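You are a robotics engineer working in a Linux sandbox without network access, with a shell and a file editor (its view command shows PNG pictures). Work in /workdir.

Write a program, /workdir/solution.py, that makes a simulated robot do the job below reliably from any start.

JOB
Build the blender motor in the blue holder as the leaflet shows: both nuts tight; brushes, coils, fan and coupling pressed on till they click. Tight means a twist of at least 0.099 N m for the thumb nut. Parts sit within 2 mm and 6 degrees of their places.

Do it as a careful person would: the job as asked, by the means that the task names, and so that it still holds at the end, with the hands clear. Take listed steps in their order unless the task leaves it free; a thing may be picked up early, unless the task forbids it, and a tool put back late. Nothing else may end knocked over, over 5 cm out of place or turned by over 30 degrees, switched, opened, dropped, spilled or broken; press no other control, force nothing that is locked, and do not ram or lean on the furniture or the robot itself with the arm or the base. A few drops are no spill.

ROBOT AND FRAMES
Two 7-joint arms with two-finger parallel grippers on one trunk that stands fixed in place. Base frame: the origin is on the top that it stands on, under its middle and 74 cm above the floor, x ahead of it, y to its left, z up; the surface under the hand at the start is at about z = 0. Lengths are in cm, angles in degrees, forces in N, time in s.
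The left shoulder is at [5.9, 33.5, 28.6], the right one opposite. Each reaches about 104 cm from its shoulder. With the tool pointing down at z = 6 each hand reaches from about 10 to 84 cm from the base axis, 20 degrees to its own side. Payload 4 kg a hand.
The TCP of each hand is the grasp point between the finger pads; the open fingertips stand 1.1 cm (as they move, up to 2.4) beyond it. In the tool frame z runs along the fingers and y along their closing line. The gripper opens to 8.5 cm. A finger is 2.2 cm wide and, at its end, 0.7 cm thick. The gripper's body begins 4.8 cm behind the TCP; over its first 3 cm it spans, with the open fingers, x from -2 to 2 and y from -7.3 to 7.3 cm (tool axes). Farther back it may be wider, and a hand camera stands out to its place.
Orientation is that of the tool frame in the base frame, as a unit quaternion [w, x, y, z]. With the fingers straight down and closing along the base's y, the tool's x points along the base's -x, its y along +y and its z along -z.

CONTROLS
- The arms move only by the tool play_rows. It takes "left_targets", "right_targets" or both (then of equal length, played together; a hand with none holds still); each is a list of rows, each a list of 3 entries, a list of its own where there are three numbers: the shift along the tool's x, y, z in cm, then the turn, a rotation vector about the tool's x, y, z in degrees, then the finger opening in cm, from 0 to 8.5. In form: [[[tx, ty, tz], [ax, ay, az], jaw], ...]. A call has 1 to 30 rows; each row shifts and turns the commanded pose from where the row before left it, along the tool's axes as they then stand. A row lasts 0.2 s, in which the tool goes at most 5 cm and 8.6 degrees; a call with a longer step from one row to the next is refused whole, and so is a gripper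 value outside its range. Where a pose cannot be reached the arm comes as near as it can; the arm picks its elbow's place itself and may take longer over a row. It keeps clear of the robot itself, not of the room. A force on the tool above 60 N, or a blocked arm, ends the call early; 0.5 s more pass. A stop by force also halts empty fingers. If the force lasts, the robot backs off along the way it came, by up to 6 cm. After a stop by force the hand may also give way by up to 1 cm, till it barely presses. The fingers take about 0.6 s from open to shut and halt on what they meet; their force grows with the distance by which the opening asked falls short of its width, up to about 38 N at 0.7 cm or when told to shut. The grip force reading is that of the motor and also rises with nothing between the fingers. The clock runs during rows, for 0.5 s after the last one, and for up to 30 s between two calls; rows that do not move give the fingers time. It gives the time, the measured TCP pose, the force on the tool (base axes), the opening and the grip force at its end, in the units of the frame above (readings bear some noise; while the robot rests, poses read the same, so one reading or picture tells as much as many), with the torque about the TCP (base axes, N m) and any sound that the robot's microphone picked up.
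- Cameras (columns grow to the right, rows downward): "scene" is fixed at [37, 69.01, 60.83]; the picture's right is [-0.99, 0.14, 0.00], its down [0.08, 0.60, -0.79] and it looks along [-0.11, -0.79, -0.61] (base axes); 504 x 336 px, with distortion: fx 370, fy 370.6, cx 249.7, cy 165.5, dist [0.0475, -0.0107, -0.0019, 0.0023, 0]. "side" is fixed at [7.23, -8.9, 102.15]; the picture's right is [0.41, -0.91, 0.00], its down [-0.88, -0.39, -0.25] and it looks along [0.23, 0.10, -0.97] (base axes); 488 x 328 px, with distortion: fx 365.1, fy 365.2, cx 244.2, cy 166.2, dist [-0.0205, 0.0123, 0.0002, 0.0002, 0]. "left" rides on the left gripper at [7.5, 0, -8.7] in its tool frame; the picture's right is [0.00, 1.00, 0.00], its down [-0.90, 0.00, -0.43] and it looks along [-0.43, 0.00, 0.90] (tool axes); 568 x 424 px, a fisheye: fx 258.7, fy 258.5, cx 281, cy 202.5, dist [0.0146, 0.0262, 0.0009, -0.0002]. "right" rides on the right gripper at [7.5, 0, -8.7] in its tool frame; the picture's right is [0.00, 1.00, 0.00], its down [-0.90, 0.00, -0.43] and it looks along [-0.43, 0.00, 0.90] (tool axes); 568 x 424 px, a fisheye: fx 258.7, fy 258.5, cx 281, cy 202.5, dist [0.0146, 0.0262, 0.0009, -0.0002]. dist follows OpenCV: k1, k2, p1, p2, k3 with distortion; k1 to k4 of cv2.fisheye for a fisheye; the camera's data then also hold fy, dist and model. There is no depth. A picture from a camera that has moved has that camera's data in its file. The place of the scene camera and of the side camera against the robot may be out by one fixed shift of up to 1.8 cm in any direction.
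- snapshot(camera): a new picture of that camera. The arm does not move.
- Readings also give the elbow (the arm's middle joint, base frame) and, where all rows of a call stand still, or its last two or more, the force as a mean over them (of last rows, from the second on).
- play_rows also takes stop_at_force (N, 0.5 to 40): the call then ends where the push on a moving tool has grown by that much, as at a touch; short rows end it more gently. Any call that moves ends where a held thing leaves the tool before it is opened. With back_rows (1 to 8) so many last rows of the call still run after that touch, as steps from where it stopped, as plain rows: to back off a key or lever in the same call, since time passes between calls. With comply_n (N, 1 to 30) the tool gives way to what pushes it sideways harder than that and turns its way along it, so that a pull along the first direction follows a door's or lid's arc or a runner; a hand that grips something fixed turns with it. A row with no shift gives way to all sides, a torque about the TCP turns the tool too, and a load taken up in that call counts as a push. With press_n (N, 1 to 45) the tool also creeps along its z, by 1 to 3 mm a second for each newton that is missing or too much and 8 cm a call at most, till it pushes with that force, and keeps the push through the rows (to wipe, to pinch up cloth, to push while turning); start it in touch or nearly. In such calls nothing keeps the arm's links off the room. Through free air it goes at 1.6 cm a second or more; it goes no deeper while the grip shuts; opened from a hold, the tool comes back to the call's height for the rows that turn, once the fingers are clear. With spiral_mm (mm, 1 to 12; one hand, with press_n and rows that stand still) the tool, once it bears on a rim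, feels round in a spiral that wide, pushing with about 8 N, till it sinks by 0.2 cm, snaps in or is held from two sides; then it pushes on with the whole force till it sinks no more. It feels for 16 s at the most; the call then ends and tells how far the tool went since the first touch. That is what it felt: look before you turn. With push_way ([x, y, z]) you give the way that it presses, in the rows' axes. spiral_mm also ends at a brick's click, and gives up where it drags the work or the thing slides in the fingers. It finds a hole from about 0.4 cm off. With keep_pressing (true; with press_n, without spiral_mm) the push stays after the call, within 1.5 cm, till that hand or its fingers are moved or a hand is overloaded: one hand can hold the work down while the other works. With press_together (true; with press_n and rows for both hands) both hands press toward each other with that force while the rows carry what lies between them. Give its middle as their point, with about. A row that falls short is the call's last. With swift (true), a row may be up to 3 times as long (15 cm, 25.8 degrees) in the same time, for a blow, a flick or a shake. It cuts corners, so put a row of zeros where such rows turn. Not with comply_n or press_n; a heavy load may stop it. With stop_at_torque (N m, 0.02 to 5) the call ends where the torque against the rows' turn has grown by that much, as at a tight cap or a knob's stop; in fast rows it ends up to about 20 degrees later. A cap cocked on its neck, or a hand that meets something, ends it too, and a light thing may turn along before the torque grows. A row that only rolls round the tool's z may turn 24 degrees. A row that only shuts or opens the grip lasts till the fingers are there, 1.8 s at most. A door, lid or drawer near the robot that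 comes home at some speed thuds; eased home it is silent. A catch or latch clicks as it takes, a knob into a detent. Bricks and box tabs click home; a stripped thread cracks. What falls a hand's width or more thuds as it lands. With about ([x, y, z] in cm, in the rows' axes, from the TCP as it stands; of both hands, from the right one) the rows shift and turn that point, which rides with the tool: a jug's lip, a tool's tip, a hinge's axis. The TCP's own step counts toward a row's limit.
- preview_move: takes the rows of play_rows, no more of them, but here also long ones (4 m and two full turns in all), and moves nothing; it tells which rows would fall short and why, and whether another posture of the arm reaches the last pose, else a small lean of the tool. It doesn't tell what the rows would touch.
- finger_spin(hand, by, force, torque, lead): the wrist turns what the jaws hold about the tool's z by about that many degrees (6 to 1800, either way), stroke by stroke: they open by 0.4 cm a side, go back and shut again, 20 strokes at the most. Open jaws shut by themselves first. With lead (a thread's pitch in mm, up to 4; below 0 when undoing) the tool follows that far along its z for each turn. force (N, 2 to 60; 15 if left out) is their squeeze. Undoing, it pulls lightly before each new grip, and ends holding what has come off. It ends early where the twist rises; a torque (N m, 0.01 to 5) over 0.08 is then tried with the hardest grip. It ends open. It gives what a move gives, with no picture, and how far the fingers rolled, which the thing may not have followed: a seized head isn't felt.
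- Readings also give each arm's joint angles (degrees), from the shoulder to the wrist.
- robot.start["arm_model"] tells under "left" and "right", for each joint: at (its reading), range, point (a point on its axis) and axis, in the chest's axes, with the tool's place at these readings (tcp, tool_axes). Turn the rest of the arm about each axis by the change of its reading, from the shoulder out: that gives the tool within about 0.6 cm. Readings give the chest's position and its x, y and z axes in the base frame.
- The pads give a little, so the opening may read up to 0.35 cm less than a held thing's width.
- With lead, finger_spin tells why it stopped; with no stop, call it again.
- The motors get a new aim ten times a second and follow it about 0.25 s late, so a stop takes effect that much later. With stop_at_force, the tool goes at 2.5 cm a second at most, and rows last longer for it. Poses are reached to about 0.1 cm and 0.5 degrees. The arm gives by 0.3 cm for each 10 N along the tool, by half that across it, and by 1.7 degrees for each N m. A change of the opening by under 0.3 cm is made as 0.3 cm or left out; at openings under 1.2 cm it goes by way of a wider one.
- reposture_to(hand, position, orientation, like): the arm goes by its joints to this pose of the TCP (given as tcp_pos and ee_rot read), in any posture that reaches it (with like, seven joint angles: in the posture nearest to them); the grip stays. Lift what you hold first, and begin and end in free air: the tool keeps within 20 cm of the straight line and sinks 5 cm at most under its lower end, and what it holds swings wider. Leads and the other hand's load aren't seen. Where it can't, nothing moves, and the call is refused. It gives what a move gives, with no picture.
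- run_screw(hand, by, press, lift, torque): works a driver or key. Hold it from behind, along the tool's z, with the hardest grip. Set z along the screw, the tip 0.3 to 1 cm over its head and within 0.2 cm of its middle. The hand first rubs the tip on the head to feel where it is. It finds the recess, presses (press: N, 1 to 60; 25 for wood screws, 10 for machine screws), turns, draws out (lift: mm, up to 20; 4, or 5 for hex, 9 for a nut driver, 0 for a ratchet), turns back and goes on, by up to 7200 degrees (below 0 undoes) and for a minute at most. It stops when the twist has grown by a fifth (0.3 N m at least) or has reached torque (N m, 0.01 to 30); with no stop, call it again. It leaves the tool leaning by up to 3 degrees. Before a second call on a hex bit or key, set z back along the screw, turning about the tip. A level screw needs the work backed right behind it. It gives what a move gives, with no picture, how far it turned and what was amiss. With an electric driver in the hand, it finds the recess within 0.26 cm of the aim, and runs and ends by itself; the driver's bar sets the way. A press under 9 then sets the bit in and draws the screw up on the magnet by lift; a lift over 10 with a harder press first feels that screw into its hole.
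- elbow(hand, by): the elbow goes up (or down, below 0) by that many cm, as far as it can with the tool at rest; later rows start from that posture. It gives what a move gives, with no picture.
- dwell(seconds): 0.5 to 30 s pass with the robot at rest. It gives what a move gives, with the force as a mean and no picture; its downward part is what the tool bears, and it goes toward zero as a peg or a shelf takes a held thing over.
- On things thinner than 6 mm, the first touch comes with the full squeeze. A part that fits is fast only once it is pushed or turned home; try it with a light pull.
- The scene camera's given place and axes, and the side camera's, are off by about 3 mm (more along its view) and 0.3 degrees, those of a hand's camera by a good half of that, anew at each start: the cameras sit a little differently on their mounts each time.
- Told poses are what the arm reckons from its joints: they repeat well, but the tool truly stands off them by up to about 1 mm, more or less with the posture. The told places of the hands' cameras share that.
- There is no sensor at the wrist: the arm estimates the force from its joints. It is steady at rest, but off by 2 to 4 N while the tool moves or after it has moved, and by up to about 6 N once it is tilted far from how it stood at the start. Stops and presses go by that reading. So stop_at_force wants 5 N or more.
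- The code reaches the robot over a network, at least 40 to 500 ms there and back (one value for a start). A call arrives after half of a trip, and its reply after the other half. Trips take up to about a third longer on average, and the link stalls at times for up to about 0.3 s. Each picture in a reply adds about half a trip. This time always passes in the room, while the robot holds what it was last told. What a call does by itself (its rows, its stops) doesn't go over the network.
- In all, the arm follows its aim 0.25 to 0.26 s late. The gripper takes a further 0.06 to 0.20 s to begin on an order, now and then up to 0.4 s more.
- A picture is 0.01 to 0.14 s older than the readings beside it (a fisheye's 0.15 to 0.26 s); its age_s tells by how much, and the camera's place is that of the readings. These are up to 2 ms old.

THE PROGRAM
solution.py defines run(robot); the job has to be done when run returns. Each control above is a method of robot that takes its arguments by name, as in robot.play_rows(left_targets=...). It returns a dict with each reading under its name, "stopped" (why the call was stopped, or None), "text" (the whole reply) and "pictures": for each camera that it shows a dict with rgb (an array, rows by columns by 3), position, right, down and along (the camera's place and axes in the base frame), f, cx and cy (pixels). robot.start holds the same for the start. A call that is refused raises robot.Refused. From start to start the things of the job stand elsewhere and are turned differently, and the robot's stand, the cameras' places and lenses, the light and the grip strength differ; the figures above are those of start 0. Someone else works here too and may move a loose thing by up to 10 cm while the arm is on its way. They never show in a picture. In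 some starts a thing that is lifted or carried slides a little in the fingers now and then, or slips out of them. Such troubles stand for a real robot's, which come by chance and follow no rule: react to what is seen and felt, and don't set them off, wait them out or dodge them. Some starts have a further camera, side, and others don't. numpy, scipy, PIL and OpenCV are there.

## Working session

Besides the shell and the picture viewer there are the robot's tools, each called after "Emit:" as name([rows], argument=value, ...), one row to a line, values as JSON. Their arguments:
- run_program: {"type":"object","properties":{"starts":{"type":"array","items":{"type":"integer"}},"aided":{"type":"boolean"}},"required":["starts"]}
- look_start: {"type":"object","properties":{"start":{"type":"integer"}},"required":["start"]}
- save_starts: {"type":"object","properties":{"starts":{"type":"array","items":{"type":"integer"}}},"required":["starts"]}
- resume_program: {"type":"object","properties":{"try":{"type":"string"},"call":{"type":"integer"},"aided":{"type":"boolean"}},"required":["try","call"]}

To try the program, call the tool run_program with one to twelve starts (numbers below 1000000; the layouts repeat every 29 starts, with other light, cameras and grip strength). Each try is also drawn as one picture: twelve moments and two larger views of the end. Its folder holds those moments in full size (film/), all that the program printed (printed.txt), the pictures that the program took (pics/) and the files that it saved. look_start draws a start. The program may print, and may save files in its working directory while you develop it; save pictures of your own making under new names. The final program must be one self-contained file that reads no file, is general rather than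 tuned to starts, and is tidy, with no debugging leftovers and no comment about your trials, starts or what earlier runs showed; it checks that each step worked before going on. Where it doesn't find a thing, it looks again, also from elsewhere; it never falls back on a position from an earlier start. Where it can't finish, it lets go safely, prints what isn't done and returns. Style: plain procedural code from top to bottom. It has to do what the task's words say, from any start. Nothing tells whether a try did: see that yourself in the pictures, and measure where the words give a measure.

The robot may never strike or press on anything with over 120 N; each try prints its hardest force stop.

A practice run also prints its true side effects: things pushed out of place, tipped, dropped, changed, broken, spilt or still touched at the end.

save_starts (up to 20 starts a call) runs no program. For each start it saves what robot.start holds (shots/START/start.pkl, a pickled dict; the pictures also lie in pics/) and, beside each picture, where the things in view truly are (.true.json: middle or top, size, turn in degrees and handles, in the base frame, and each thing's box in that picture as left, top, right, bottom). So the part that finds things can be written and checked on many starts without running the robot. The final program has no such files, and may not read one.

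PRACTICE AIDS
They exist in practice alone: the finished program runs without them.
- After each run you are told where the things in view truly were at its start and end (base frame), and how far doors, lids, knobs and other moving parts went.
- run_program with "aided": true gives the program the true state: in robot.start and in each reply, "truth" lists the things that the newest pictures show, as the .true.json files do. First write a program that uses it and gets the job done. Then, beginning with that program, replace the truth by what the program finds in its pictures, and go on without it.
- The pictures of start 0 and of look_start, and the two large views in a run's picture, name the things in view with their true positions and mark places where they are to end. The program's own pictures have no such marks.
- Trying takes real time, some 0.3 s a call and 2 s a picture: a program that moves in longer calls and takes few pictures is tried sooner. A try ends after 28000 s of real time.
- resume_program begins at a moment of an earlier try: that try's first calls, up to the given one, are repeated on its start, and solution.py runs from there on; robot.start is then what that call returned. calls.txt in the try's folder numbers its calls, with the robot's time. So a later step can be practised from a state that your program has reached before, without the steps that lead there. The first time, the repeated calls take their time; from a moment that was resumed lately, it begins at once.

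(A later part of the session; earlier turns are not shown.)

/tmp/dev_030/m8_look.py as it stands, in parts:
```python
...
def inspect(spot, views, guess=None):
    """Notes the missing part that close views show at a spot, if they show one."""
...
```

```bash
cd /workdir/dev; cat m9_job.py d_log.py; cat lg.sh br.sh sub.py
```

```text
# ---------------------------------------------------------------- handling parts

# Where round its aim a hole is felt for: along the fingers' faces, and across them.
PROBES = [(0, 0), (0.11, 0), (-0.11, 0), (0.05, 0.1), (-0.05, -0.1), (-0.05, 0.1), (0.05, -0.1),
          (0.18, 0.1), (-0.18, -0.1), (-0.18, 0.1), (0.18, -0.1), (0, 0.2), (0, -0.2)]
PRESSES = (12, 18, 24, 30, 35, 40, 45)      # N, with which a part is pressed in turn till it clicks
STROKE = 70         # how far the fingers turn a nut at a time; the shaft leaves room for no more
TWIST = 0.13        # N m, which a nut must bear to count as tight


def check_grip(hand, view):
    """Follows the held part if the view shows that it has slid down in the fingers."""
    part = world['held'][hand]
    pose = view['tool'] @ part['in hand']
    lower, quality = fit(part['shape'], pose, [view], [0.03, 0.03, 0.3, 1, 1, 0.3], standing(), 14)
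    drop, pixels = (pose - lower)[2, 3], np.diff([project(view, apply(where, part['shape']['middle'])) for where in (pose, lower)], axis=0)
    log('slid?', (lower - pose)[:3, 3], pixels, quality)  #dbg
    log_grip(hand, view, pose, quality)  #dbg
    if quality > SEEN and drop > 0.1 and np.linalg.norm(pixels) > 1.6:
        part['pose'] = shift(z=-drop) @ pose
        part['in hand'] = inverse(view['tool']) @ part['pose']


def take(part, plan):
    """Picks a part up."""
    hand, (width, wide), hold = plan['hand'], plan['widths'], plan['twin'] @ plan['hold']
    set_jaw(hand, wide)
    travel(hand, approach(part['pose'] @ hold))
    glide(hand, part['pose'] @ hold @ shift(z=1.5 - BACK_OFF))
    views = two_views(hand)
    if not refit(part, views, usual_slack(part)):
        forget(part)
        raise Trouble('the %s is not where it was' % part['kind'])
    if not all_in_place(views, part):
        raise Trouble('something near the %s has moved' % part['kind'])
    glide(hand, part['pose'] @ hold @ shift(z=-3))
    reached = glide(hand, part['pose'] @ hold, stop_at_force=8)
    if reached:
        refit(part, views + [look(hand)], np.array(usual_slack(part)) / 2, 4)
        set_jaw(hand, 0)
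    if not (reached and width - 0.5 < opening(hand) < width + 0.2):
        set_jaw(hand, wide)
        draw_back(hand, -tool(hand)[:3, 2], BACK_OFF)
        forget(part)
        raise Trouble('the fingers did not get hold of the %s' % part['kind'])
    # The closing fingers square the part up and centre it between them.
    off_aim = (inverse(tool(hand)) @ part['pose'] @ hold)[:3, 3] * [1, 0, 1]
    part.update({'in hand': frame(off_aim) @ inverse(plan['hold']), 'width': width, 'wide': wide, 'clicked': False, 'pushes': 0})
    world['held'][hand], world['clicks'] = part, 0
    draw_back(hand, Z, 1.5)


def bring(hand, goal, host=None, short=0.0):
    """Lowers the held part to a goal, or to so much short of it. If the goal lies in a host, it follows where that is seen."""
    part, origin = world['held'][hand], host or {'pose': frame()}
    place = inverse(origin['pose']) @ goal

    def tool_at(height, aside=0 * Z):
        return frame(aside + height * Z) @ origin['pose'] @ place @ inverse(part['in hand'])

    mouth = next((height for height in np.arange(12, 0, -0.2) if clearance({**part, 'pose': shift(z=height) @ goal}, standing(), 0.2) < 0.15), 0) + 0.4
    tolerance = max(0.15, (mouth - short - 0.6) / 4) if host else 0.8
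    # A brush comes in from the outside, so that it does not land on the commutator.
    outward = 0.4 * unit((goal - origin['pose'])[:3, 3] * [1, 1, 0]) * (host is not None and part['kind'] == 'brush')
    travel(hand, [tool_at(max(mouth + 2, 14 - goal[2, 3]) if host else 4, outward), tool_at(0)])
    for count in (1, 3, len(PROBES)):
        glide(hand, tool_at(mouth + 0.9, outward))
        views = two_views(hand)
        check_grip(hand, views[-1])
        if host and not refit(host, views, [0.15, 0.15, 0, 0, 0, 0.5]):
            raise Trouble('the %s is not where it was' % host['kind'])
        glide(hand, tool_at(mouth, outward), stop_at_force=6)
        for along, across in PROBES[:count]:
            aside = along * np.cross(tool(hand)[:3, 1], Z) + across * tool(hand)[:3, 1]
            if aside.any() or outward.any():
                glide(hand, tool_at(mouth, aside), stop_at_force=6)
            glide(hand, tool_at(short, aside), 0.5, stop_at_force=5)
            if host and part['kind'] == 'coupling':
                # It binds as soon as it meets the shaft, so only a push shows whether it is going on.
                press(hand, PRESSES[:2])
            left = (part['pose'] - origin['pose'] @ place)[2, 3] - short
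            log_truth(part)  #dbg
            log('left', (part['pose'] - origin['pose'] @ place)[:3, 3] - short * Z, 'mouth', mouth, along, across)  #dbg
            if left < tolerance:
                return
            glide(hand, tool_at(mouth, aside), 1.0)
    raise Trouble('the %s did not go in' % part['kind'])


def press(hand, forces):
    """Presses straight down with one force after the other, till something clicks."""
    start = world['aim'][hand]
    for force in forces:
        if not world['clicks']:
            now = tool(hand)
            back = ((start - now)[:3, 3] * [1, 1, 0]) @ now[:3, :3], rotation_between(now, start)
            play(hand, [back] + still(5), press_n=force, push_way=(-now[2, :3]).tolist())
            if world['held'][hand]: log_truth(world['held'][hand])  #dbg
    world['aim'][hand] = tool(hand)


def let_go(hand, expected, rise=0.0):
    """Opens the fingers, draws back and sees where the part has come to rest. Its height is known but for the rise."""
    part, world['held'][hand] = world['held'][hand], None
    log_truth(part)  #dbg
    set_jaw(hand, part['wide'] - 0.1)
    part['pose'] = expected
    draw_back(hand, -tool(hand)[:3, 2], 4)
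    see_again(hand, part, rise)


def see_again(hand, part, rise):
    """Looks where a part has come to rest, unless a click has told that."""
    if not part.get('clicked'):
        views = two_views(hand)
        if not refit(part, views, [0.08, 0.08, rise, 0, 0, 3] if rise else usual_slack(part)):
            forget(part)
        all_in_place(views, part)
    log_truth(part)  #dbg


def set_down(hand, goal):
    """Leaves the held part on the mat, or the rotor in its stand."""
    in_stand = world['held'][hand]['kind'] == 'rotor' and goal[2, 2] > 0.9
    bring(hand, goal, world['stand'] if in_stand else None, 0.04)
    let_go(hand, goal)


def put_aside(hand):
    """Sets down what a hand is left holding: upright if that can be done, else lying."""
    part = world['held'][hand]
    hold, widths = inverse(part['in hand']), (part['width'], part['wide'])
    draw_back(hand, Z, 1.5)
    for attitude in ATTITUDES:
        places = np.array(upright_places(part) if attitude[2, 2] > 0.9 else free_places(part, attitude)).reshape(-1, 1, 4, 4)
        places, _ = reachable((places @ twins(part['kind'])).reshape(-1, 4, 4), hold, 65)
        _, goal, _ = best_stance(hand, places, [(hold, 1)], widths, standing(), np.inf)
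        if goal is not None:
            return set_down(hand, goal)
    raise Trouble('there is no room for the %s' % part['kind'])


def reach_over(part, tips, width, sweep=0):
    """Takes a hand over a part in the motor, its fingertips to the handiest of some poses that count from the part's foot."""
    def tool_at(tip):
        return frame(part['pose'][:3, 3], world['holder']['pose'][:3, :3]) @ tip @ shift(z=fingertips(width)) @ DOWN

    def route(tip):
        return approach(tool_at(tip)) + [tool_at(tip) @ turn(Z, yaw) for yaw in (sweep, 0, -sweep)]

    hand, tip = min(product(HANDS, tips), key=lambda option: best_posture(option[0], route(option[1]))[0]
                    + 50 * (not hand_fits(tool_at(option[1]), (width, width), standing(part))))
    set_jaw(hand, width)
    travel(hand, route(tip))
    glide(hand, tool_at(tip) @ shift(z=-3.5))
    if not refit(part, two_views(hand), [0.1, 0.1, 0.1, 0, 0, 0]):
        forget(part)
        raise Trouble('the %s is not where it was' % part['kind'])
    if not glide(hand, tool_at(tip), stop_at_force=7):
        draw_back(hand, Z, 4)
        raise Trouble('the fingers met something over the %s' % part['kind'])
    return hand


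def push_home(part, other):
    """Presses a part home with the fingertips. If it is a brush, the other one may click with it."""
    over = shift(z=part['shape']['skin'][:, 2].max() + 0.4)
    if part['kind'] == 'brush':
        # The plate rocks under one brush alone. So there is a finger on each, and the one on this brush is a little lower.
        side = np.sign(apply(inverse(world['holder']['pose']), middle(part))[1])
        hand = reach_over(part, [over @ shift(y=-side * SLOT) @ turn(X, -side * 2.5) @ turn(Z, yaw) for yaw in (0, 180)], 3.1)
    else:
        hand = reach_over(part, [over @ turn(Z, yaw) for yaw in range(0, 360, 90)], 1.3 if part['kind'] in ('fan', 'bearing') else 0)
    world['clicks'] = 0
    press(hand, PRESSES if part['kind'] in CLICKING else (8,))
    part['clicked'], part['pushes'] = world['clicks'] > 0, part.get('pushes', 0) + 1
    if other is not None and world['clicks'] > 1:
        other['clicked'] = True
    draw_back(hand, Z, 3)
    see_again(hand, part, 0.2)


def tighten(nut):
    """Screws a nut down till it has twice running borne the twist, and ends with a stroke as hard as the fingers can make it."""
    seat = (world['holder']['pose'] - nut['pose'])[2, 3] + 9.0
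    hand = reach_over(nut, [shift(z=max(seat + 0.9, 0.4)) @ turn(Z, yaw) for yaw in (0, 180)], 2.1, STROKE / 2)
    middle_of_stroke, stops = world['aim'][hand], 0

    def stroke(torque):
        glide(hand, middle_of_stroke @ turn(Z, -STROKE / 2))
        reply = act('finger_spin', hand=hand, by=STROKE, force=38, torque=torque, lead=0.8)
        log_truth(nut)  #dbg
        world['aim'][hand] = tool(hand)
        return 'twist' in str(reply['stopped'])

    for _ in range(45):
        stops = stops + 1 if stroke(TWIST) else 0
        if stops == 2:
            stroke(2 * TWIST)
            break
    for k in range(2):  #dbg
        glide(hand, middle_of_stroke @ turn(Z, -STROKE / 2)); set_jaw(hand, 0); glide(hand, middle_of_stroke @ turn(Z, STROKE / 2)); set_jaw(hand, 2.1); log_truth(nut); world['aim'][hand] = tool(hand)  #dbg
    nut['tight'], nut['pose'] = stops == 2, shift(z=seat) @ nut['pose']
    glide(hand, middle_of_stroke)
    draw_back(hand, Z, 3)
    see_again(hand, nut, 0.2)


# ---------------------------------------------------------------- the job

def shift_part(part):
    """Moves a part to where it is easier to take. Returns whether there is a way."""
    plan = plan_regrip(part)
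    if plan:
        take(part, plan)
        set_down(plan['hand'], plan['goal'])
    return bool(plan)


def fit_part(part, place, short):
    """Takes an upright part to its place in the motor. Returns whether there is a way."""
    kind, holder = part['kind'], world['holder']
    above = shift(z=0 if kind in CLICKING else short)
    plan = plan_move(part, holder['pose'] @ above @ place @ twins(kind), [0], 33)
    if plan:
        hand, place = plan['hand'], inverse(holder['pose'] @ above) @ plan['goal']
        take(part, plan)
        bring(hand, holder['pose'] @ above @ place, holder, short - above[2, 3])
        if kind in CLICKING and kind != 'brush':
            press(hand, PRESSES)
            log('pressed', (part['pose'] - holder['pose'] @ place)[:3, 3], world['clicks'])  #dbg
        part['clicked'], seat = kind in CLICKING and world['clicks'] > 0, holder['pose'] @ place
        stays_up = kind in CLICKING + ('nut',) and not part['clicked']
        let_go(hand, shift(z=stays_up * max((part['pose'] - seat)[2, 3], 0)) @ seat, 0.2)
    return bool(plan)


def in_the_way(part, *but):
    """The loose parts that lie on this part, or in the holder."""
    return [other for other in loose(part, *but) if np.linalg.norm((middle(other) - middle(world['holder']))[:2]) < 5
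            or (separation(other, part) < 0.15 and middle(other)[2] > middle(part)[2])]


def occupant(kind, place):
    """The part of this kind that stands at a place in the motor or just over it, or None."""
    for part in standing():
        x, y, z = (inverse(world['holder']['pose'] @ place) @ part['pose'])[:3, 3]
        if part['kind'] == kind and part['pose'][2, 2] > 0.94 and np.hypot(x, y) < 0.4 and -0.5 < z < 1.1:
            return part
    return None


def fetch(kind, place, short, *but):
    """Does the next thing that brings a loose part of this kind nearer to a place in the motor."""
    if not any(part['kind'] == kind for part in loose(*but)):
        search_bench()
    parts, goal = [part for part in loose(*but) if part['kind'] == kind], world['holder']['pose'] @ place
    if not parts:
        raise Trouble('no %s was found' % kind)
    part = min(parts, key=lambda part: distance(part['pose'], goal) - 100 * part['pose'][2, 2])
    neighbours = [other for other in sorted(loose(part, *but), key=lambda other: separation(other, part)) if separation(other, part) < 6]
    if not (any(shift_part(other) for other in in_the_way(part, *but)) or (part['pose'][2, 2] > 0.94 and fit_part(part, place, short))
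            or shift_part(part) or any(shift_part(other) for other in neighbours)):
        forget(part)
        raise Trouble('there is no way to take the %s' % kind)


def seated(part, goal):
    """Whether a part has clicked, or else is down at its goal and has been tightened or pushed as its kind needs."""
    pushes = 2 if part['kind'] in CLICKING else int(part['kind'] == 'bearing')
    worked = part.get('tight') if part['kind'] == 'nut' else part.get('pushes', 0) >= pushes
    return part.get('clicked') or (worked and (part['pose'] - goal)[2, 3] < 0.3)


def advance(kind, place, short):
    """Does the next thing that a step of the leaflet needs. Returns whether the step is done."""
    for hand in HANDS:
        if world['held'][hand] is not None:
            put_aside(hand)
    search_near()
    goal, part = world['holder']['pose'] @ place, occupant(kind, place)
    other = occupant(kind, turn(Z, 180) @ place) if kind == 'brush' else None
    if part is None:
        fetch(kind, place, short, other)
    elif seated(part, goal):
        part['pose'] = frame(goal[:3, 3], part['pose'][:3, :3])
        part['place'] = inverse(world['holder']['pose']) @ part['pose']
        return True
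    elif kind == 'nut':
        tighten(part)
    elif kind == 'brush' and other is None:
        fetch(kind, turn(Z, 180) @ place, short, part)
    elif kind in CLICKING + ('bearing',) and part.get('pushes', 0) < 2:
        push_home(part, other)
    else:
        fetch(kind, place, short, other)
    return False


def build_step(kind, position, short):
    """Fits one part, and tries again if something goes wrong. Returns whether it worked."""
    for attempt in range(25):
        log('=== step', kind, attempt, 'call', CALLS[0]); save(kind, position)  #dbg
        try:
            if advance(kind, shift(*position), short):
                return True
        except Trouble as trouble:
            log('TROUBLE', trouble)  #dbg
    return False


def begin(robot):
    """Raises the hands and finds the things on the bench."""
    world.update(robot=robot, reading=robot.start, things=[new_thing('trunk', frame())], lost=[], clicks=0,
                 held=dict.fromkeys(HANDS), jaw=dict.fromkeys(HANDS, 8.5))
    world['aim'] = {hand: tool(hand) for hand in HANDS}
    world['mount'] = {hand: inverse(tool(hand)) @ camera_pose(robot.start['pictures'][hand]) for hand in HANDS}
    for hand in HANDS:
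        glide(hand, raised(hand, tool(hand), 42), 4.0)
    views = survey(STATIONS[0])
    calibrate('left', views[:len(STATIONS[0])])
    calibrate('right', views[len(STATIONS[0]):])
    find_fixtures(views)
    search_near()
    follow_up(views)
    search_bench()


def run(robot):
    begin(robot)
    steps = list(STEPS)
    while steps and build_step(*steps[0]):
        steps.pop(0)
    for hand in HANDS:
        with suppress(Trouble):
            if world['held'][hand] is not None:
                put_aside(hand)
            park(hand)
    faults = ['the %s is not fitted' % kind for kind, _, _ in steps]
    faults += ['the %s did not click' % part['kind'] for part in world['things'] if 'place' in part and part['kind'] in CLICKING and not part.get('clicked')]
    print('Not done: ' + '; '.join(faults) if faults else 'The motor is built.')
import pickle, time, builtins
np.set_printoptions(precision=2, suppress=True, linewidth=200)
LOG = open('log.txt', 'w')
VIEWS = []
def log(*a): builtins.print(*[round(float(x), 3) if isinstance(x, (float, np.floating)) else x for x in a], file=LOG, flush=True)
CALLS = [0]
def log_act(control, arguments, reply):
    CALLS[0] += 1
    LAST_TRUTH[0] = reply.get('truth', [])
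    hand = arguments.get('hand') or ('left' if 'left_targets' in arguments else 'right')
    extra = {k: (np.round(v, 2).tolist() if isinstance(v, (list, float)) else v) for k, v in arguments.items() if not k.endswith('_targets') and k not in ('hand', 'position', 'orientation', 'like')}
    rows = arguments.get(hand + '_targets', [])
    notes = [l for l in reply['text'].split('\n') if l and 'joints allow' not in l and not l.startswith('stops so far') and not any(l.startswith(k) for k in ('clock', 'left_', 'right_', 'chest'))]
    log('   .', CALLS[0], 't%.0f' % reply['clock'], control[:4], hand[0], len(rows), extra or '', np.array(reply[hand + '_tcp_pos']), 'F', np.round(reply[hand + '_ft_force'], 0), 'w', reply[hand + '_gripper_width'], reply[hand + '_finger_force'],
        np.round(reply[hand + '_joint angles']).astype(int) if control == 'reposture_to' else '', reply['stopped'] or '', ' | '.join(notes))
def log_view(hand, view):
    CALLS[0] += 1
    view['id'] = len(VIEWS)
    VIEWS.append(view['id'])
    v = {k: view[k] for k in ('pose', 'focal', 'centre', 'dist', 'tool', 'id')}
    v['rgb'] = (view['image'] * 255).round().astype(np.uint8); v['opening'] = opening(hand); v['side'] = hand
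    v['things'] = [(t['kind'], t['pose']) for t in world['things']]
    with open('views.pkl', 'ab') as f: pickle.dump(v, f)
    log('   . view', view['id'], hand)
def things_from_truth(T):
    names = {'wound stator': 'stator', 'wound rotor': 'rotor', 'brush plate': 'plate', 'bridge bracket': 'bridge', 'shaft bearing': 'bearing', 'long spacer': 'long spacer', 'short spacer': 'short spacer', 'thumb nut': 'nut', 'carbon brush': 'brush', 'choke coil': 'coil'}
    out = []
    for t in T:
        k = names[t['name']]
        pose = frame(t['centre']) @ turn(Z, t['yaw']) @ turn(Y, t['tilt']) @ frame(-SHAPES[k]['middle'])
        if t['tilt'] == 0: pose[2, 3] = t['foot_top_z'][0]
        out.append(new_thing(k, pose))
    return out


def save(kind, place):
    d = {k: v for k, v in world.items() if k not in ('robot', 'reading')}
    shapes = [(t, t.pop('shape')) for t in world['things'] + world['lost']]
    pickle.dump((d, kind, place, len(VIEWS)), open('world%d.pkl' % CALLS[0], 'wb'))
    for t, shape in shapes: t['shape'] = shape


def restore(robot, fn):
    d, kind, place, _ = pickle.load(open(fn, 'rb'))
    world.update(d, robot=robot, reading=robot.start)
    for t in world['things'] + world['lost']: t['shape'] = SHAPES[t['kind']]
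    CALLS[0] = int(fn.split('world')[-1][:-4])
    return kind, place


def log_inspect(kinds, spot, views):
    with open('inspect.pkl', 'ab') as f: pickle.dump((kinds, spot, [v['id'] for v in views], [(t['kind'], t['pose']) for t in standing()]), f)


def true_of(part, T):
    T = [t for t in T if part['kind'].split()[-1] in t['name']]
    return min(T, key=lambda t: np.linalg.norm(t['centre'] - middle(part))) if T else None


def log_truth(part):
    t = true_of(part, LAST_TRUTH[0])
    u = [u for u in LAST_TRUTH[0] if u['name'] == {'brush': 'brush plate', 'coil': 'bridge bracket'}.get(part['kind'], 'wound stator') and t and np.linalg.norm(np.subtract(u['centre'], t['centre'])[:2]) < 4]
    if t: log('truth', t['name'], 'off', t['centre'] - middle(part), 'tilt', t['tilt'], 'yaw', t['yaw'], 'z', t['foot_top_z'], *(('| host', np.subtract(t['centre'], u[0]['centre']) @ world['holder']['pose'][:3, :3], 'tilt', u[0]['tilt'], u[0]['foot_top_z']) if u else ()))


def log_grip(hand, view, pose, quality):
    part, axes = world['held'][hand], view['tool'][:3, :3]
    old = view['tool'] @ part['in hand']; m = part['shape']['middle']
    wide, q = fit(part['shape'], old, [view], [0.25, 0.03, 0.25, 0.3, 4, 0.3], standing(), 12, axes)
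    t = true_of(part, LAST_TRUTH[0])
    log('grip', part['kind'], view['id'], 'moved', (apply(pose, m) - apply(old, m)) @ axes, 'q', quality, '| wide', (apply(wide, m) - apply(old, m)) @ axes, (old[:3, :3] @ rotation_between(old, wide)) @ axes, 'q', q,
        *(('| true', (t['centre'] - apply(old, m)) @ axes, t['tilt']) if t else ()))


LAST_TRUTH = [[]]


def log_seat(part, views, place):
    name = {'brush': 'plate', 'coil': 'bridge'}.get(part['kind'])
    for seat in [t for t in world['things'] if t['kind'] == name and 'place' in t and place[2, 3] > 5]:
        H = world['holder']['pose']
        pose, q = fit(seat['shape'], seat['pose'], views, [0.08, 0.08, 0.01, 3 if name == 'plate' else 0.2, 0.2, 1], standing(seat), 6, H[:3, :3])
        spot = apply(inverse(seat['pose']) @ H, place[:3, 3] + 0.5 * Z)
        t = true_of(seat, LAST_TRUTH[0])
        log('seat', name, (apply(pose, spot) - apply(seat['pose'], spot)) @ H[:3, :3], (seat['pose'][:3, :3] @ rotation_between(seat['pose'], pose)) @ H[:3, :3], 'q', q, *(('true', (t['centre'] - middle(seat)) @ H[:3, :3], t['tilt']) if t else ()), 'tool x', views[-1]['tool'][:3, 0] @ H[:3, :3])
#!/bin/bash
# lg.sh run width from-pattern lines
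d=$(ls -d /workdir/runs/${1} /workdir/runs/${1}_* 2>/dev/null | head -1); grep -v '\. view' $d/log.txt | sed -n "/${3:-.}/,\$p" | awk '!/^   \./ || /TOUCH|stopped|spiral|heard/' | grep -v 'present?\|   ?\|calibrate' | sed 's/the commanded pose.*got//; s/the commanded pose is now the measured one//; s/stopped in row//; s/(\(left\|right\) hand)//; s/the force on the tool changed by as much as was asked/TOUCH/; s/array(//g; s/np.float64//; s/.push_way.: \[[^]]*\]//; s/  */ /g; s/\[ /[/g; s/ \]/]/g; s/-0\. /0 /g; s/0\. /0 /g' | head -${4:-60} | cut -c1-${2:-200}
#!/bin/bash
grep -v '\. view' ../runs/$1/log.txt | sed -n "/step $2/,\$p" | grep -E "press_n|^pressed|TROUBLE|^left|heard|^seat|host|=== step|60 N|blocked" | sed "s/, 'push_way': \[[^]]*\]//; s/play . 6//; s/  */ /g; s/the commanded.*//; s/truth carbon brush/   T/; s/truth choke coil/   T/; s/\[ /[/g; s/ \]/]/g" | cut -c1-${4:-135} | head -${3:-40}
def sub(fn, a, b):
    s=open(fn).read(); assert s.count(a)==1, (fn, s.count(a), a); open(fn,'w').write(s.replace(a,b,1))
def subdef(fn, name, new):
    import re
    s=open(fn).read(); m=re.search(r'^def %s\(.*?(?=^\n\n|\Z)'%name, s, re.S|re.M); assert m,(fn,name)
    open(fn,'w').write(s[:m.start()]+new.strip('\n')+'\n'+s[m.end():])
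```

```bash
cd /workdir/dev; ls ../runs/ | tail -12; grep -n -E "=== step|TROUBLE|forget|^plan|^inspect" ../runs/031_start142/log.txt | sed 's/array(//g; s/  */ /g' | cut -c1-170 | awk 'NR>0' | head -150
```

```text
029_start2
029_start7
030_start1
030_start13
030_start2
030_start7
031_start116
031_start119
031_start121
031_start127
031_start128
031_start142
130:inspect [33.73 16.33 0.9 ] ('fan', [34.56, 16.79, 0.9 ]), [ 0., -0., 1.]), [0.61, 0.6 , 0.9 ]))
183:inspect [34.39 26.3 1.55] None
251:inspect [25.2 27.7 1.9] ('stator', [25.69, 27.36, 2.5 ]), [-0., -0., 1.]), [0.46, 0.65, 0.88]))
297:inspect [23.7 16.3 1.2] ('plate', [25.14, 17.4 , 0.6 ]), [-0., -0., 1.]), [0.93, 0.33, 0.63]))
334:inspect [24.3 19.3 1.9] None
376:inspect [28.2 27.4 1.2] None
416:inspect [24.3 27.4 0.6] None
455:inspect [35.4 15.7 1.9] None
499:inspect [41.1 32.8 1.2] None
544:inspect [35.1 17.8 1.9] None
581:inspect [34.5 16.9 0.6] None
618:inspect [39.3 11.8 1.9] None
655:inspect [33.9 33.1 1.9] None
693:inspect [40.2 12.1 0.6] None
735:inspect [5.1 8.2 0.6] ('brush', [4.91, 8.05, 0.6 ]), [-1., -0., -0.]), [0.53, 0.66, 0.92]))
775:inspect [24.6 19.6 1.9] None
820:inspect [ 34.2 -31.4 1.2] ('coil', [ 34.09, -31.67, 1.01]), [1., 0., 0.]), [0.49, 0.66, 0.9 ]))
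858:inspect [ 6. -14.6 0.6] ('coil', [ 5.92, -14.67, 0.61]), [1., 0., 0.]), [0.43, 0.69, 0.9 ]))
890:inspect [ 36.3 -24.8 1.9] None
931:inspect [ 36.6 -31.4 1.2] None
968:inspect [20.1 -4.7 1.2] None
1001:inspect [40.8 31.9 1.2] None
1028:inspect [35.1 58.9 1.9] None
1065:inspect [ 54.6 -33.2 1.9] None
1105:inspect [48.3 10.3 0.6] None
1135:inspect [45.9 58.9 1.9] None
1198:inspect [24.6 19.6 1.9] None
1238:inspect [ 36.3 -24.8 1.2] None
1276:inspect [ 36.6 -31.4 1.2] None
1312:inspect [5.1 8.2 0.6] None
1351:inspect [ 34.2 -31.7 0.6] None
1382:inspect [ 6. -14.6 0.6] None
1414:inspect [20.4 -4.7 1.2] None
1445:inspect [40.8 32.2 1.2] None
1472:inspect [36. 58.9 1.9] None
1504:inspect [48. 10.3 0.6] None
1534:inspect [45.9 58.9 1.9] None
1573:inspect [22.2 0.7 0.6] None
1671:inspect [24.3 19.3 1.9] None
1708:inspect [ 36. -25.1 1.9] None
1738:inspect [ 36.3 -31.4 1.9] None
1769:inspect [ 8.1 58.9 1.9] None
1797:inspect [31.2 59.8 0.6] None
1836:inspect [4.8 8.2 0.6] None
1873:inspect [19.5 -4.7 1.9] None
1906:inspect [40.5 31.6 1.2] None
1940:inspect [48.3 10. 0.6] None
1971:inspect [39.9 59.2 1.2] None
2008:inspect [ 47.7 -29.3 0.6] None
2042:inspect [12.3 58.9 1.9] None
2043:=== step bearing 0 call 847
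2044:plan bearing ('left', [4.25, 0. , 0. , 0. , 0.36, 0.9 ]), 'to', [20., -5., 1.]), [-0., -0., 1.]))
2098:=== step bearing 1 call 882
2124:=== step bearing 2 call 902
2125:=== step long spacer 0 call 902
2126:plan long spacer ('left', [3.12, 0. , 0. , 0. , 0.46, 0.9 ]), 'to', [20., -7., 2.]), [-0., -0., 1.]))
2180:=== step long spacer 1 call 935
2181:=== step long spacer 0 call 935
2182:plan long spacer ('left', [3.15, 0. , 0. , 0. , 0.46, 0.9 ]), 'to', [20., -3., 2.]), [-0., -0., 1.]))
2234:=== step long spacer 1 call 968
2235:=== step stator 0 call 968
2236:plan stator ('right', [2.88, 0. , 0. , 0.2 , 0.8 , 0.9 ]), 'to', [20., -5., 2.]), [-0., 0., 1.]))
2286:=== step stator 1 call 1004
2287:=== step short spacer 0 call 1004
2288:plan short spacer ('left', [ 5.72, 0. , -12. , -0.2 , 0.62, 0.9 ]), 'to', [20., -7., 6.]), [-0., -0., 1.]))
2309:forget coil [ 34.1 -31.67 1.01]
2310:TROUBLE something near the short spacer has moved
2311:=== step short spacer 1 call 1020
2351:inspect [ 34.1 -31.67 1.01] None
2401:inspect [ 33.3 -28.7 0.6] ('coil', [ 33.27, -28.69, 1.01]), [ 1., -0., 0.]), [0.52, 0.71, 0.97]))
2432:inspect [ 36.6 -31.7 1.2] None
2463:inspect [ 36.3 -25.1 1.2] None
2505:inspect [ 35.7 -38. 0.6] None
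2543:inspect [ 30.3 -25.7 1.9] None
2580:inspect [ 48. -29. 0.6] None
2581:plan short spacer ('left', [ 5.72, 0. , -12. , -0.2 , 0.62, 0.9 ]), 'to', [20., -7., 6.]), [-0., -0., 1.]))
2634:=== step short spacer 2 call 1172
2635:=== step short spacer 0 call 1172
2636:plan short spacer ('left', [ 5.73, 0. , 12. , 0.2 , 0.62, 0.9 ]), 'to', [20., -3., 6.]), [0., 0., 1.]))
2683:=== step short spacer 1 call 1205
2684:=== step rotor 0 call 1205
2685:plan rotor ('left', [0.7 , 0. , 0. , 0. , 0.97, 0.9 ]), 'to', [20., -5., 1.]), [ 0., -0., 1.]))
2732:=== step rotor 1 call 1239
2733:=== step plate 0 call 1239
2734:plan plate ('right', [5.91, 0. , 0. , 0. , 0.4 , 0.9 ]), 'to', [20., -5., 7.]), [-0., 0., 1.]))
2750:forget plate [25.14 17.4 0.6 ]
2751:TROUBLE the plate is not where it was
2752:=== step plate 1 call 1253
2791:inspect [25.14 17.4 0.6 ] ('plate', [25.13, 17.34, 0.6 ]), [-0., -0., 1.]), [0.94, 0.32, 0.62]))
2792:plan plate ('right', [5.85, 0. , 0. , 0. , 0.4 , 0.9 ]), 'to', [20., -5., 7.]), [-0., 0., 1.]))
2801:forget plate [25.13 17.34 0.6 ]
2802:TROUBLE the plate is not where it was
2803:=== step plate 2 call 1271
2840:inspect [25.13 17.34 0.6 ] ('plate', [25.12, 17.41, 0.6 ]), [-0., -0., 1.]), [0.89, 0.32, 0.62]))
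2841:plan plate ('right', [5.91, 0. , 0. , 0. , 0.4 , 0.9 ]), 'to', [20., -5., 7.]), [-0., 0., 1.]))
2852:forget plate [25.12 17.41 0.6 ]
2853:TROUBLE the plate is not where it was
2854:=== step plate 3 call 1289
2893:inspect [25.12 17.41 0.6 ] ('plate', [25.11, 17.39, 0.6 ]), [-0., -0., 1.]), [0.92, 0.32, 0.62]))
2894:plan plate ('right', [5.85, 0. , 0. , 0. , 0.4 , 0.9 ]), 'to', [20., -5., 7.]), [-0., 0., 1.]))
2903:forget plate [25.11 17.39 0.6 ]
2904:TROUBLE the plate is not where it was
2905:=== step plate 4 call 1307
2942:inspect [25.11 17.39 0.6 ] ('plate', [25.16, 17.36, 0.6 ]), [ 0., -0., 1.]), [0.93, 0.31, 0.61]))
2943:plan plate ('right', [5.85, 0. , 0. , 0. , 0.4 , 0.9 ]), 'to', [20., -5., 7.]), [-0., 0., 1.]))
2952:forget plate [25.16 17.36 0.6 ]
2953:TROUBLE the plate is not where it was
2954:=== step plate 5 call 1323
2991:inspect [25.16 17.36 0.6 ] ('plate', [25. , 17.28, 0.6 ]), [0., 0., 1.]), [0.92, 0.32, 0.62]))
2992:plan plate ('right', [5.9, 0. , 0. , 0. , 0.4, 0.9]), 'to', [20., -5., 7.]), [-0., 0., 1.]))
3003:forget plate [25. 17.28 0.6 ]
3004:TROUBLE the plate is not where it was
3005:=== step plate 6 call 1341
3044:inspect [25. 17.28 0.6 ] ('plate', [25.14, 17.35, 0.6 ]), [-0., -0., 1.]), [0.97, 0.32, 0.62]))
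3045:plan plate ('right', [5.85, 0. , 0. , 0. , 0.4 , 0.9 ]), 'to', [20., -5., 7.]), [-0., 0., 1.]))
3054:forget plate [25.14 17.35 0.6 ]
3055:TROUBLE the plate is not where it was
3056:=== step plate 7 call 1359
3093:inspect [25.14 17.35 0.6 ] ('plate', [24.99, 17.31, 0.6 ]), [-0., -0., 1.]), [0.91, 0.29, 0.59]))
3094:plan plate ('right', [5.91, 0. , 0. , 0. , 0.4 , 0.9 ]), 'to', [20., -5., 7.]), [-0., 0., 1.]))
3105:forget plate [24.99 17.31 0.6 ]
3106:TROUBLE the plate is not where it was
3107:=== step plate 8 call 1377
3146:inspect [24.99 17.31 0.6 ] ('plate', [25.02, 17.36, 0.78]), [-0., -0., 1.]), [0.94, 0.41, 0.61]))
3147:plan plate ('right', [3.61, 0. , 0. , 0. , 0.67, 0.9 ]), 'to', [20., -5., 7.]), [-0., 0., 1.]))
3213:=== step plate 9 call 1434
3214:=== step brush 0 call 1434
3215:plan brush None
3216:plan brush ('right', [ 5.25, 2. , -102. , -0.45, 0.93, 0.9 ]), 'to', [ 45., -37., 1.]), [-1., 0., 0.]))
3236:forget brush [33.13 -3.2 17.56]
3237:TROUBLE the brush slipped out
3238:=== step brush 1 call 1451
3274:inspect [33.13 -3.2 1. ] None
3315:inspect [28.8 -9.8 1.2] ('brush', [28.74, -9.55, 0.6 ]), [-1., -0., 0.]), [0.6 , 0.71, 1.01]))
3347:inspect [20.1 -2.9 0.6] None
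3385:inspect [36.9 9.7 1.2] None
3417:inspect [26.1 10.6 0.6] None
3446:inspect [33. 10.3 0.6] None
3474:inspect [31.2 10.3 0.6] None
3512:inspect [ 21.9 -10.4 0.6] None
3549:inspect [21.9 0.4 0.6] None
3585:inspect [ 36. -13.7 1.9] None
3586:plan brush ('left', [15.42, 1. , 52. , -0.2 , 0.44, 0.9 ]), 'to', [ 24., -17., 0.]), [0., 0., 1.]))
3606:forget brush [26.1 -9.4 9.04]
3607:TROUBLE the brush slipped out
3608:=== step brush 2 call 1622
3637:inspect [26.1 -9.4 1. ] None
3680:inspect [26.7 -6.5 0.6] ('brush', [26.29, -6.4 , 0.6 ]), [-1., -0., -0.]), [0.48, 0.68, 0.92]))
3714:inspect [15.9 -2.9 0.6] None
3747:inspect [18.3 -5.6 1.9] None
```

```bash
cd /workdir/dev; for s in 116 121 127; do echo "== $s"; grep -E "truth thumb nut" ../runs/031_start$s/log.txt | awk '{for(i=1;i<=NF;i++) if($i=="yaw") printf "%s ", $(i+1); } END{print ""}'; grep -c "" ../runs/031_start$s/log.txt; grep -n -B1 -A1 "twist" ../runs/031_start$s/log.txt | grep -E "twist" | cut -c1-260 | head -8; done
```

```text
== 116
-135.0 -135.0 -135.0 154.0 84.0 13.0 -57.0 -127.0 161.0 97.0 26.0 -38.0 -108.0 -173.0 117.0 52.0 -18.0 -83.0 -154.0 142.0 72.0 7.0 -63.0 -127.0 162.0 97.0 26.0 -38.0 -108.0 -173.0 117.0 52.0 -18.0 -83.0 -153.0 -163.0 -169.0 174.0 171.0 170.0 170.0 -120.0 -120.0 -120.0 170.0 100.0 30.0 -36.0 -107.0 -173.0 117.0 52.0 -18.0 -83.0 -153.0 142.0 72.0 7.0 -63.0 -128.0 162.0 97.0 27.0 -38.0 -108.0 -173.0 117.0 52.0 -18.0 -83.0 -153.0 142.0 72.0 7.0 -64.0 -126.0 -145.0 -152.0 -172.0 -173.0 -174.0 -174.0 
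2002
1188:   . 796 t1355 fing r 0 {'by': 70, 'force': 38, 'torque': 0.13, 'lead': 0.8} [25.12  2.33 12.17] F [ 1. -2.  3.] w 2.18 0.0  the twist at the wrist rose to the torque asked for fingers rolled: 61.0 | strokes: 3 | stopped: the twist at the wrist rose to th
1269:   . 850 t1634 fing r 0 {'by': 70, 'force': 38, 'torque': 0.13, 'lead': 0.8} [25.06  2.32 12.31] F [-0. -2.  3.] w 2.11 0.2  the twist at the wrist rose to the torque asked for fingers rolled: 12.0 | strokes: 2 | stopped: the twist at the wrist rose to th
1272:   . 852 t1648 fing r 0 {'by': 70, 'force': 38, 'torque': 0.13, 'lead': 0.8} [25.06  2.27 12.32] F [ 2. -1.  3.] w 2.21 0.1  the twist at the wrist rose to the torque asked for fingers rolled: 22.0 | strokes: 2 | stopped: the twist at the wrist rose to th
1457:   . 980 t2098 fing l 0 {'by': 70, 'force': 38, 'torque': 0.13, 'lead': 0.8} [24.95 -2.18 12.33] F [ 1. -0.  0.] w 2.21 0.2  the twist at the wrist rose to the torque asked for fingers rolled: 44.0 | strokes: 2 | stopped: the twist at the wrist rose to th
1460:   . 982 t2112 fing l 0 {'by': 70, 'force': 38, 'torque': 0.13, 'lead': 0.8} [24.93 -2.3  12.32] F [ 2. -3.  0.] w 1.98 0.1  the twist at the wrist rose to the torque asked for fingers rolled: 2.0 | strokes: 2 | stopped: the twist at the wrist rose to the
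== 121
-135.0 -135.0 -135.0 155.0 85.0 12.0 -58.0 -127.0 163.0 97.0 27.0 -38.0 -108.0 -173.0 117.0 52.0 -18.0 -83.0 -153.0 142.0 72.0 7.0 -63.0 -128.0 162.0 97.0 27.0 -38.0 -108.0 -173.0 117.0 52.0 -18.0 -83.0 -153.0 -160.0 -167.0 174.0 171.0 170.0 170.0 -44.0 -44.0 -44.0 -115.0 176.0 104.0 35.0 -35.0 -105.0 -173.0 117.0 52.0 -18.0 -83.0 -153.0 142.0 72.0 7.0 -63.0 -128.0 162.0 97.0 27.0 -38.0 -108.0 -173.0 117.0 52.0 -17.0 -83.0 -153.0 142.0 72.0 7.0 -63.0 -72.0 -78.0 -95.0 -97.0 -98.0 -98.0 
2008
1532:   . 1002 t1812 fing l 0 {'by': 70, 'force': 38, 'torque': 0.13, 'lead': 0.8} [52.34  5.01 12.32] F [-2.  1.  2.] w 2.11 0.0  the twist at the wrist rose to the torque asked for fingers rolled: 12.0 | strokes: 2 | stopped: the twist at the wrist rose to t
1535:   . 1004 t1826 fing l 0 {'by': 70, 'force': 38, 'torque': 0.13, 'lead': 0.8} [52.3   4.92 12.32] F [ 0. -1.  1.] w 2.11 0.1  the twist at the wrist rose to the torque asked for fingers rolled: 12.0 | strokes: 2 | stopped: the twist at the wrist rose to t
1716:   . 1129 t2253 fing l 0 {'by': 70, 'force': 38, 'torque': 0.13, 'lead': 0.8} [47.94  5.11 12.44] F [-0. -0.  2.] w 2.11 0.0  the twist at the wrist rose to the torque asked for fingers rolled: 11.0 | strokes: 2 | stopped: the twist at the wrist rose to t
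1719:   . 1131 t2267 fing l 0 {'by': 70, 'force': 38, 'torque': 0.13, 'lead': 0.8} [47.87  5.03 12.41] F [ 1. -1.  1.] w 2.21 0.1  the twist at the wrist rose to the torque asked for fingers rolled: 12.0 | strokes: 2 | stopped: the twist at the wrist rose to t
== 127
-30.0 -30.0 -30.0 -100.0 -170.0 120.0 54.0 -16.0 -83.0 -153.0 142.0 71.0 7.0 -64.0 -128.0 162.0 97.0 27.0 -38.0 -108.0 -173.0 117.0 52.0 -18.0 -83.0 -154.0 142.0 71.0 7.0 -63.0 -128.0 162.0 97.0 27.0 -36.0 -63.0 -68.0 -80.0 -83.0 -84.0 -84.0 90.0 90.0 90.0 20.0 -50.0 -123.0 167.0 97.0 27.0 -38.0 -108.0 -173.0 117.0 52.0 -18.0 -83.0 -153.0 142.0 71.0 7.0 -63.0 -128.0 162.0 97.0 27.0 -38.0 -108.0 -172.0 118.0 52.0 -18.0 -83.0 -153.0 142.0 72.0 62.0 57.0 41.0 38.0 37.0 37.0 
1866
1193:   . 771 t1386 fing r 0 {'by': 70, 'force': 38, 'torque': 0.13, 'lead': 0.8} [47.76 -5.03 12.42] F [-1.  1.  1.] w 2.24 0.1  the twist at the wrist rose to the torque asked for fingers rolled: 42.0 | strokes: 2 | stopped: the twist at the wrist rose to th
1196:   . 773 t1400 fing r 0 {'by': 70, 'force': 38, 'torque': 0.13, 'lead': 0.8} [47.85 -4.92 12.41] F [-0.  1.  1.] w 2.12 0.1  the twist at the wrist rose to the torque asked for fingers rolled: 2.0 | strokes: 2 | stopped: the twist at the wrist rose to the
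1378:   . 899 t1823 fing r 0 {'by': 70, 'force': 38, 'torque': 0.13, 'lead': 0.8} [52.29 -5.05 12.35] F [-1.  0.  2.] w 2.12 0.2  the twist at the wrist rose to the torque asked for fingers rolled: 11.0 | strokes: 2 | stopped: the twist at the wrist rose to th
1381:   . 901 t1837 fing r 0 {'by': 70, 'force': 38, 'torque': 0.13, 'lead': 0.8} [52.27 -5.05 12.23] F [-2.  2. -0.] w 2.2 0.2  the twist at the wrist rose to the torque asked for fingers rolled: 22.0 | strokes: 2 | stopped: the twist at the wrist rose to the
```

```bash
cd /workdir/dev; grep -n -E "=== step|TROUBLE|forget|^plan|^inspect" ../runs/031_start142/log.txt | sed 's/array(//g; s/  */ /g' | cut -c1-150 | awk 'NR>150' | grep -v "inspect.*None" | head -150; grep -c "inspect.*None" ../runs/031_start142/log.txt
```

```text
3925:plan brush ('left', [ 12.98, 1. , -38. , 0.45, 0.56, 0.9 ]), 'to', [21., 7., 0.]), [0., 0., 1.]))
3971:=== step brush 3 call 1798
3972:plan brush ('right', [1.97, 0. , 0. , 0. , 0.75, 0.9 ]), 'to', [22., -5., 7.]), [0., 0., 1.]))
4025:=== step brush 4 call 1839
4916:TROUBLE no brush was found
4917:=== step brush 5 call 2294
5841:TROUBLE no brush was found
5842:=== step brush 6 call 2764
6740:TROUBLE no brush was found
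6741:=== step brush 7 call 3207
7645:TROUBLE no brush was found
7646:=== step brush 8 call 3657
8547:TROUBLE no brush was found
8548:=== step brush 9 call 4105
9462:TROUBLE no brush was found
9463:=== step brush 10 call 4566
10323:TROUBLE no brush was found
10324:=== step brush 11 call 4989
11176:TROUBLE no brush was found
11177:=== step brush 12 call 5405
12087:TROUBLE no brush was found
12088:=== step brush 13 call 5860
13012:TROUBLE no brush was found
13013:=== step brush 14 call 6330
13920:TROUBLE no brush was found
13921:=== step brush 15 call 6783
14779:TROUBLE no brush was found
14780:=== step brush 16 call 7206
15687:TROUBLE no brush was found
15688:=== step brush 17 call 7659
16554:TROUBLE no brush was found
16555:=== step brush 18 call 8089
17476:TROUBLE no brush was found
17477:=== step brush 19 call 8556
18401:TROUBLE no brush was found
18402:=== step brush 20 call 9026
19315:TROUBLE no brush was found
19316:=== step brush 21 call 9484
20232:TROUBLE no brush was found
20233:=== step brush 22 call 9946
21141:TROUBLE no brush was found
21142:=== step brush 23 call 10400
22052:TROUBLE no brush was found
22053:=== step brush 24 call 10856
22911:TROUBLE no brush was found
565
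```

```bash
cd /workdir/dev; f() { sed -n "$2p" ../runs/$1/log.txt | grep -v '\. view' | grep -v 'present?\|   ?' | sed 's/array(//g; s/  */ /g; s/\[ /[/g; s/ \]/]/g' | cut -c1-${3:-170}; }; f 031_start142 3214,3238; echo; f 031_start142 3586,3608;  echo; f 031_start142 3925,3971 | head -30
```

```text
=== step brush 0 call 1434
plan brush None
plan brush ('right', [5.25, 2. , -102. , -0.45, 0.93, 0.9]), 'to', [45., -37., 1.]), [-1., 0., 0.]))
 . 1435 t2657 play r 2 [20.01 -4.97 12.66] F [-1. 1. -0.] w 2.54 0.1 
 . 1436 t2659 play r 3 [19.99 -4.99 19.98] F [0. 0. 0.] w 2.54 0.1 
 . 1437 t2661 repo r 0 [14.43 2.32 19.18] F [0. -1. -1.] w 2.54 0.1 [45 25 -38 104 10 63 -22] 
 . 1438 t2663 repo r 0 [5.74 8.83 19.99] F [1. 0. 1.] w 2.54 0.0 [77 28 -11 93 -4 69 -44] 
 . 1439 t2665 play r 4 [5.86 8.9 8.51] F [-1. 0. 0.] w 2.54 0.0 
 . 1440 t2666 play r 2 [5.56 8.63 7.04] F [1. 0. 1.] w 2.54 0.0 
 . 1441 t2667 play r 3 [8.18 5.66 7.05] F [-0. 2. -0.] w 2.54 0.0 
 . 1443 t2669 play r 3 [5.53 8.71 7.08] F [-0. 0. 0.] w 2.54 0.1 
fit brush [309, 310] [4.33 8.72 0.6] moved [-0.04 0.07 0.] [0.63 0. -0.] q 0.699
 . 1445 t2670 play r 2 [5.3 8.5 5.59] F [0. 1. 0.] w 2.54 0.2 
 . 1446 t2672 play r 3 {'stop_at_force': 8} [4.82 8.12 2.63] F [0. 0. -0.] w 2.54 0.1 
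fit brush [309, 310, 311] [4.34 8.71 0.6] moved [0.01 -0. 0.] [0.12 0. -0.] q 0.613
 . 1448 t2674 play r 2 [4.82 8.13 2.65] F [0. 0. 0.] w 1.6 35.7 
 . 1449 t2675 play r 3 [4.84 8.1 4.15] F [2. 1. -0.] w 1.6 35.4 
 . 1450 t2677 play r 5 [4.79 8.1 20.] F [1. 0. 0.] w 1.6 35.3 
 . 1451 t2679 repo r 0 [33.09 -3.22 19.61] F [3. -1. -0.] w 0.0 26.5 [43 27 -2 95 -4 69 -21] stopped (right hand): the held thing left the tool; the commanded pose is now
forget brush [33.13 -3.2 17.56]
TROUBLE the brush slipped out
=== step brush 1 call 1451

plan brush ('left', [15.42, 1. , 52. , -0.2 , 0.44, 0.9]), 'to', [24., -17., 0.]), [0., 0., 1.]))
 . 1607 t2973 play l 2 [28.94 -16.2 7.91] F [1. -1. -0.] w 2.61 0.1 
 . 1608 t2976 repo l 0 [30.07 -14.59 6.17] F [2. -2. -0.] w 2.61 0.1 [65 58 -3 62 8 79 3] 
 . 1609 t2978 repo l 0 [28.41 -12.87 7.27] F [4. -2. 1.] w 2.61 0.1 [71 71 6 40 6 106 17] 
 . 1610 t2979 play l 2 [29.18 -14.7 7.3] F [2. -2. 1.] w 2.61 0.1 
 . 1611 t2980 play l 2 [29.12 -13.79 6.12] F [0. -1. 1.] w 2.61 0.0 
 . 1612 t2981 play l 3 [25.15 -14.18 6.14] F [3. 0. 1.] w 2.61 0.0 
 . 1614 t2982 play l 3 [29.1 -13.8 6.12] F [2. -4. -1.] w 2.61 0.0 
fit brush [345, 346] [28.71 -8.76 0.6] moved [0.04 0. 0.] [-0.08 0. -0.] q 0.767
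 . 1616 t2984 play l 2 [29.09 -12.89 4.93] F [2. -2. -0.] w 2.61 0.0 
 . 1617 t2986 play l 3 {'stop_at_force': 8} [28.91 -11.02 2.58] F [1. -1. -1.] w 2.61 0.1 
fit brush [345, 346, 347] [28.72 -8.75 0.6] moved [0. 0. 0.] [0.19 0. -0.] q 0.733
 . 1619 t2988 play l 2 [28.91 -11.04 2.59] F [1. -2. -0.] w 1.68 35.9 
 . 1620 t2989 play l 2 [28.89 -11.08 4.07] F [3. -3. -1.] w 1.68 35.7 
 . 1621 t2991 play l 4 [28.88 -11.1 14.02] F [0. -1. -1.] w 1.68 36.0 
 . 1622 t2993 repo l 0 [26.87 -10.41 11.19] F [2. -0. 0.] w 0.0 26.9 [62 58 2 58 -5 96 46] stopped (left hand): the held thing left the tool; the commanded pose is now th
forget brush [26.1 -9.4 9.04]
TROUBLE the brush slipped out
=== step brush 2 call 1622

plan brush ('left', [12.98, 1. , -38. , 0.45, 0.56, 0.9]), 'to', [21., 7., 0.]), [0., 0., 1.]))
 . 1765 t3264 play l 2 [28.73 -7.84 6.64] F [2. 1. -0.] w 2.57 0.1 
 . 1766 t3265 play l 2 [28.67 -7.79 9.01] F [1. -1. -0.] w 2.57 0.0 
 . 1767 t3267 repo l 0 [28.17 -1.41 6.33] F [2. -1. -0.] w 2.57 0.1 [25 50 -30 94 3 60 143] 
 . 1768 t3270 repo l 0 [31.9 -3.07 8.96] F [-0. 3. -2.] w 2.57 0.0 [16 56 -17 89 -32 69 140] 
 . 1769 t3271 play l 2 [31.9 -3.1 6.04] F [-1. 2. -2.] w 2.57 0.0 
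 . 1770 t3272 play l 2 [30.89 -3.72 5.11] F [0. 0. 0.] w 2.57 0.1 
 . 1771 t3273 play l 3 [28.86 -0.28 5.09] F [2. 1. -0.] w 2.57 0.0 
 . 1773 t3274 play l 3 [30.85 -3.74 5.08] F [2. 1. -0.] w 2.57 0.0 
fit brush [378, 379] [25.61 -6.83 0.6] moved [-0. -0.04 0.] [0.14 0. 0.] q 0.757
 . 1775 t3276 play l 2 [29.86 -4.34 4.19] F [1. 1. -0.] w 2.57 0.1 
 . 1776 t3278 play l 3 {'stop_at_force': 8} [27.9 -5.57 2.35] F [2. 2. 1.] w 2.57 0.4 
fit brush [378, 379, 380] [25.61 -6.83 0.6] moved [0.01 0. 0.] [0.05 0. 0.] q 0.736
 . 1778 t3280 play l 2 [27.8 -5.57 2.37] F [-1. 2. 1.] w 1.72 35.8 
 . 1779 t3281 play l 3 [27.82 -5.53 3.83] F [2. 2. -3.] w 1.72 35.6 
 . 1780 t3283 play l 4 [27.82 -5.51 14.] F [0. 1. -2.] w 1.72 36.0 
 . 1781 t3286 repo l 0 [26.26 -2.64 13.36] F [-0. 2. -2.] w 1.72 36.2 [23 46 -15 96 -31 69 96] 
 . 1782 t3288 repo l 0 [24.88 0.5 13.32] F [2. 2. -1.] w 1.72 35.9 [24 43 -15 99 -26 69 54] 
 . 1783 t3291 repo l 0 [23.69 3.75 13.55] F [1. 2. -1.] w 1.72 35.8 [28 39 -11 102 -22 71 14] 
 . 1784 t3294 repo l 0 [22.79 6.99 13.99] F [1. 0. -1.] w 1.72 35.4 [30 36 -8 105 -18 71 -27] 
 . 1785 t3296 play l 3 [22.8 7.06 6.53] F [1. 0. 1.] w 1.72 35.5 
 . 1786 t3297 play l 3 [22.82 7.02 3.88] F [2. 1. -1.] w 1.72 35.1 
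 . 1787 t3298 play l 3 [22.8 2.96 3.82] F [2. 1. 0.] w 1.72 35.8 
 . 1789 t3299 play l 3 [22.76 6.97 3.81] F [3. -0. -2.] w 1.72 36.2 
slid? [-0. 0.01 -0.03] [[-0.18 -0.47]] 0.609
grip brush 382 moved [0. 0. 0.] q 0.609 | wide [0.02 -0.01 0.02] [0.01 -0.95 -0.03] q 0.62 | true [0.07 0.07 -0.09] 0
 . 1791 t3301 play l 2 {'stop_at_force': 6} [22.75 6.97 2.92] F [2. 1. -2.] w 1.72 35.6 
 . 1792 t3302 play l 2 {'stop_at_force': 5} [22.76 6.98 2.63] F [3. -0. -2.] w 1.72 36.0 
truth carbon brush off [0.01 -0.08 0.] tilt 0 yaw 179.0 z [0.1, 1.7]
left [-0.01 -0.02 0.07] mouth 0.4 0 0
```

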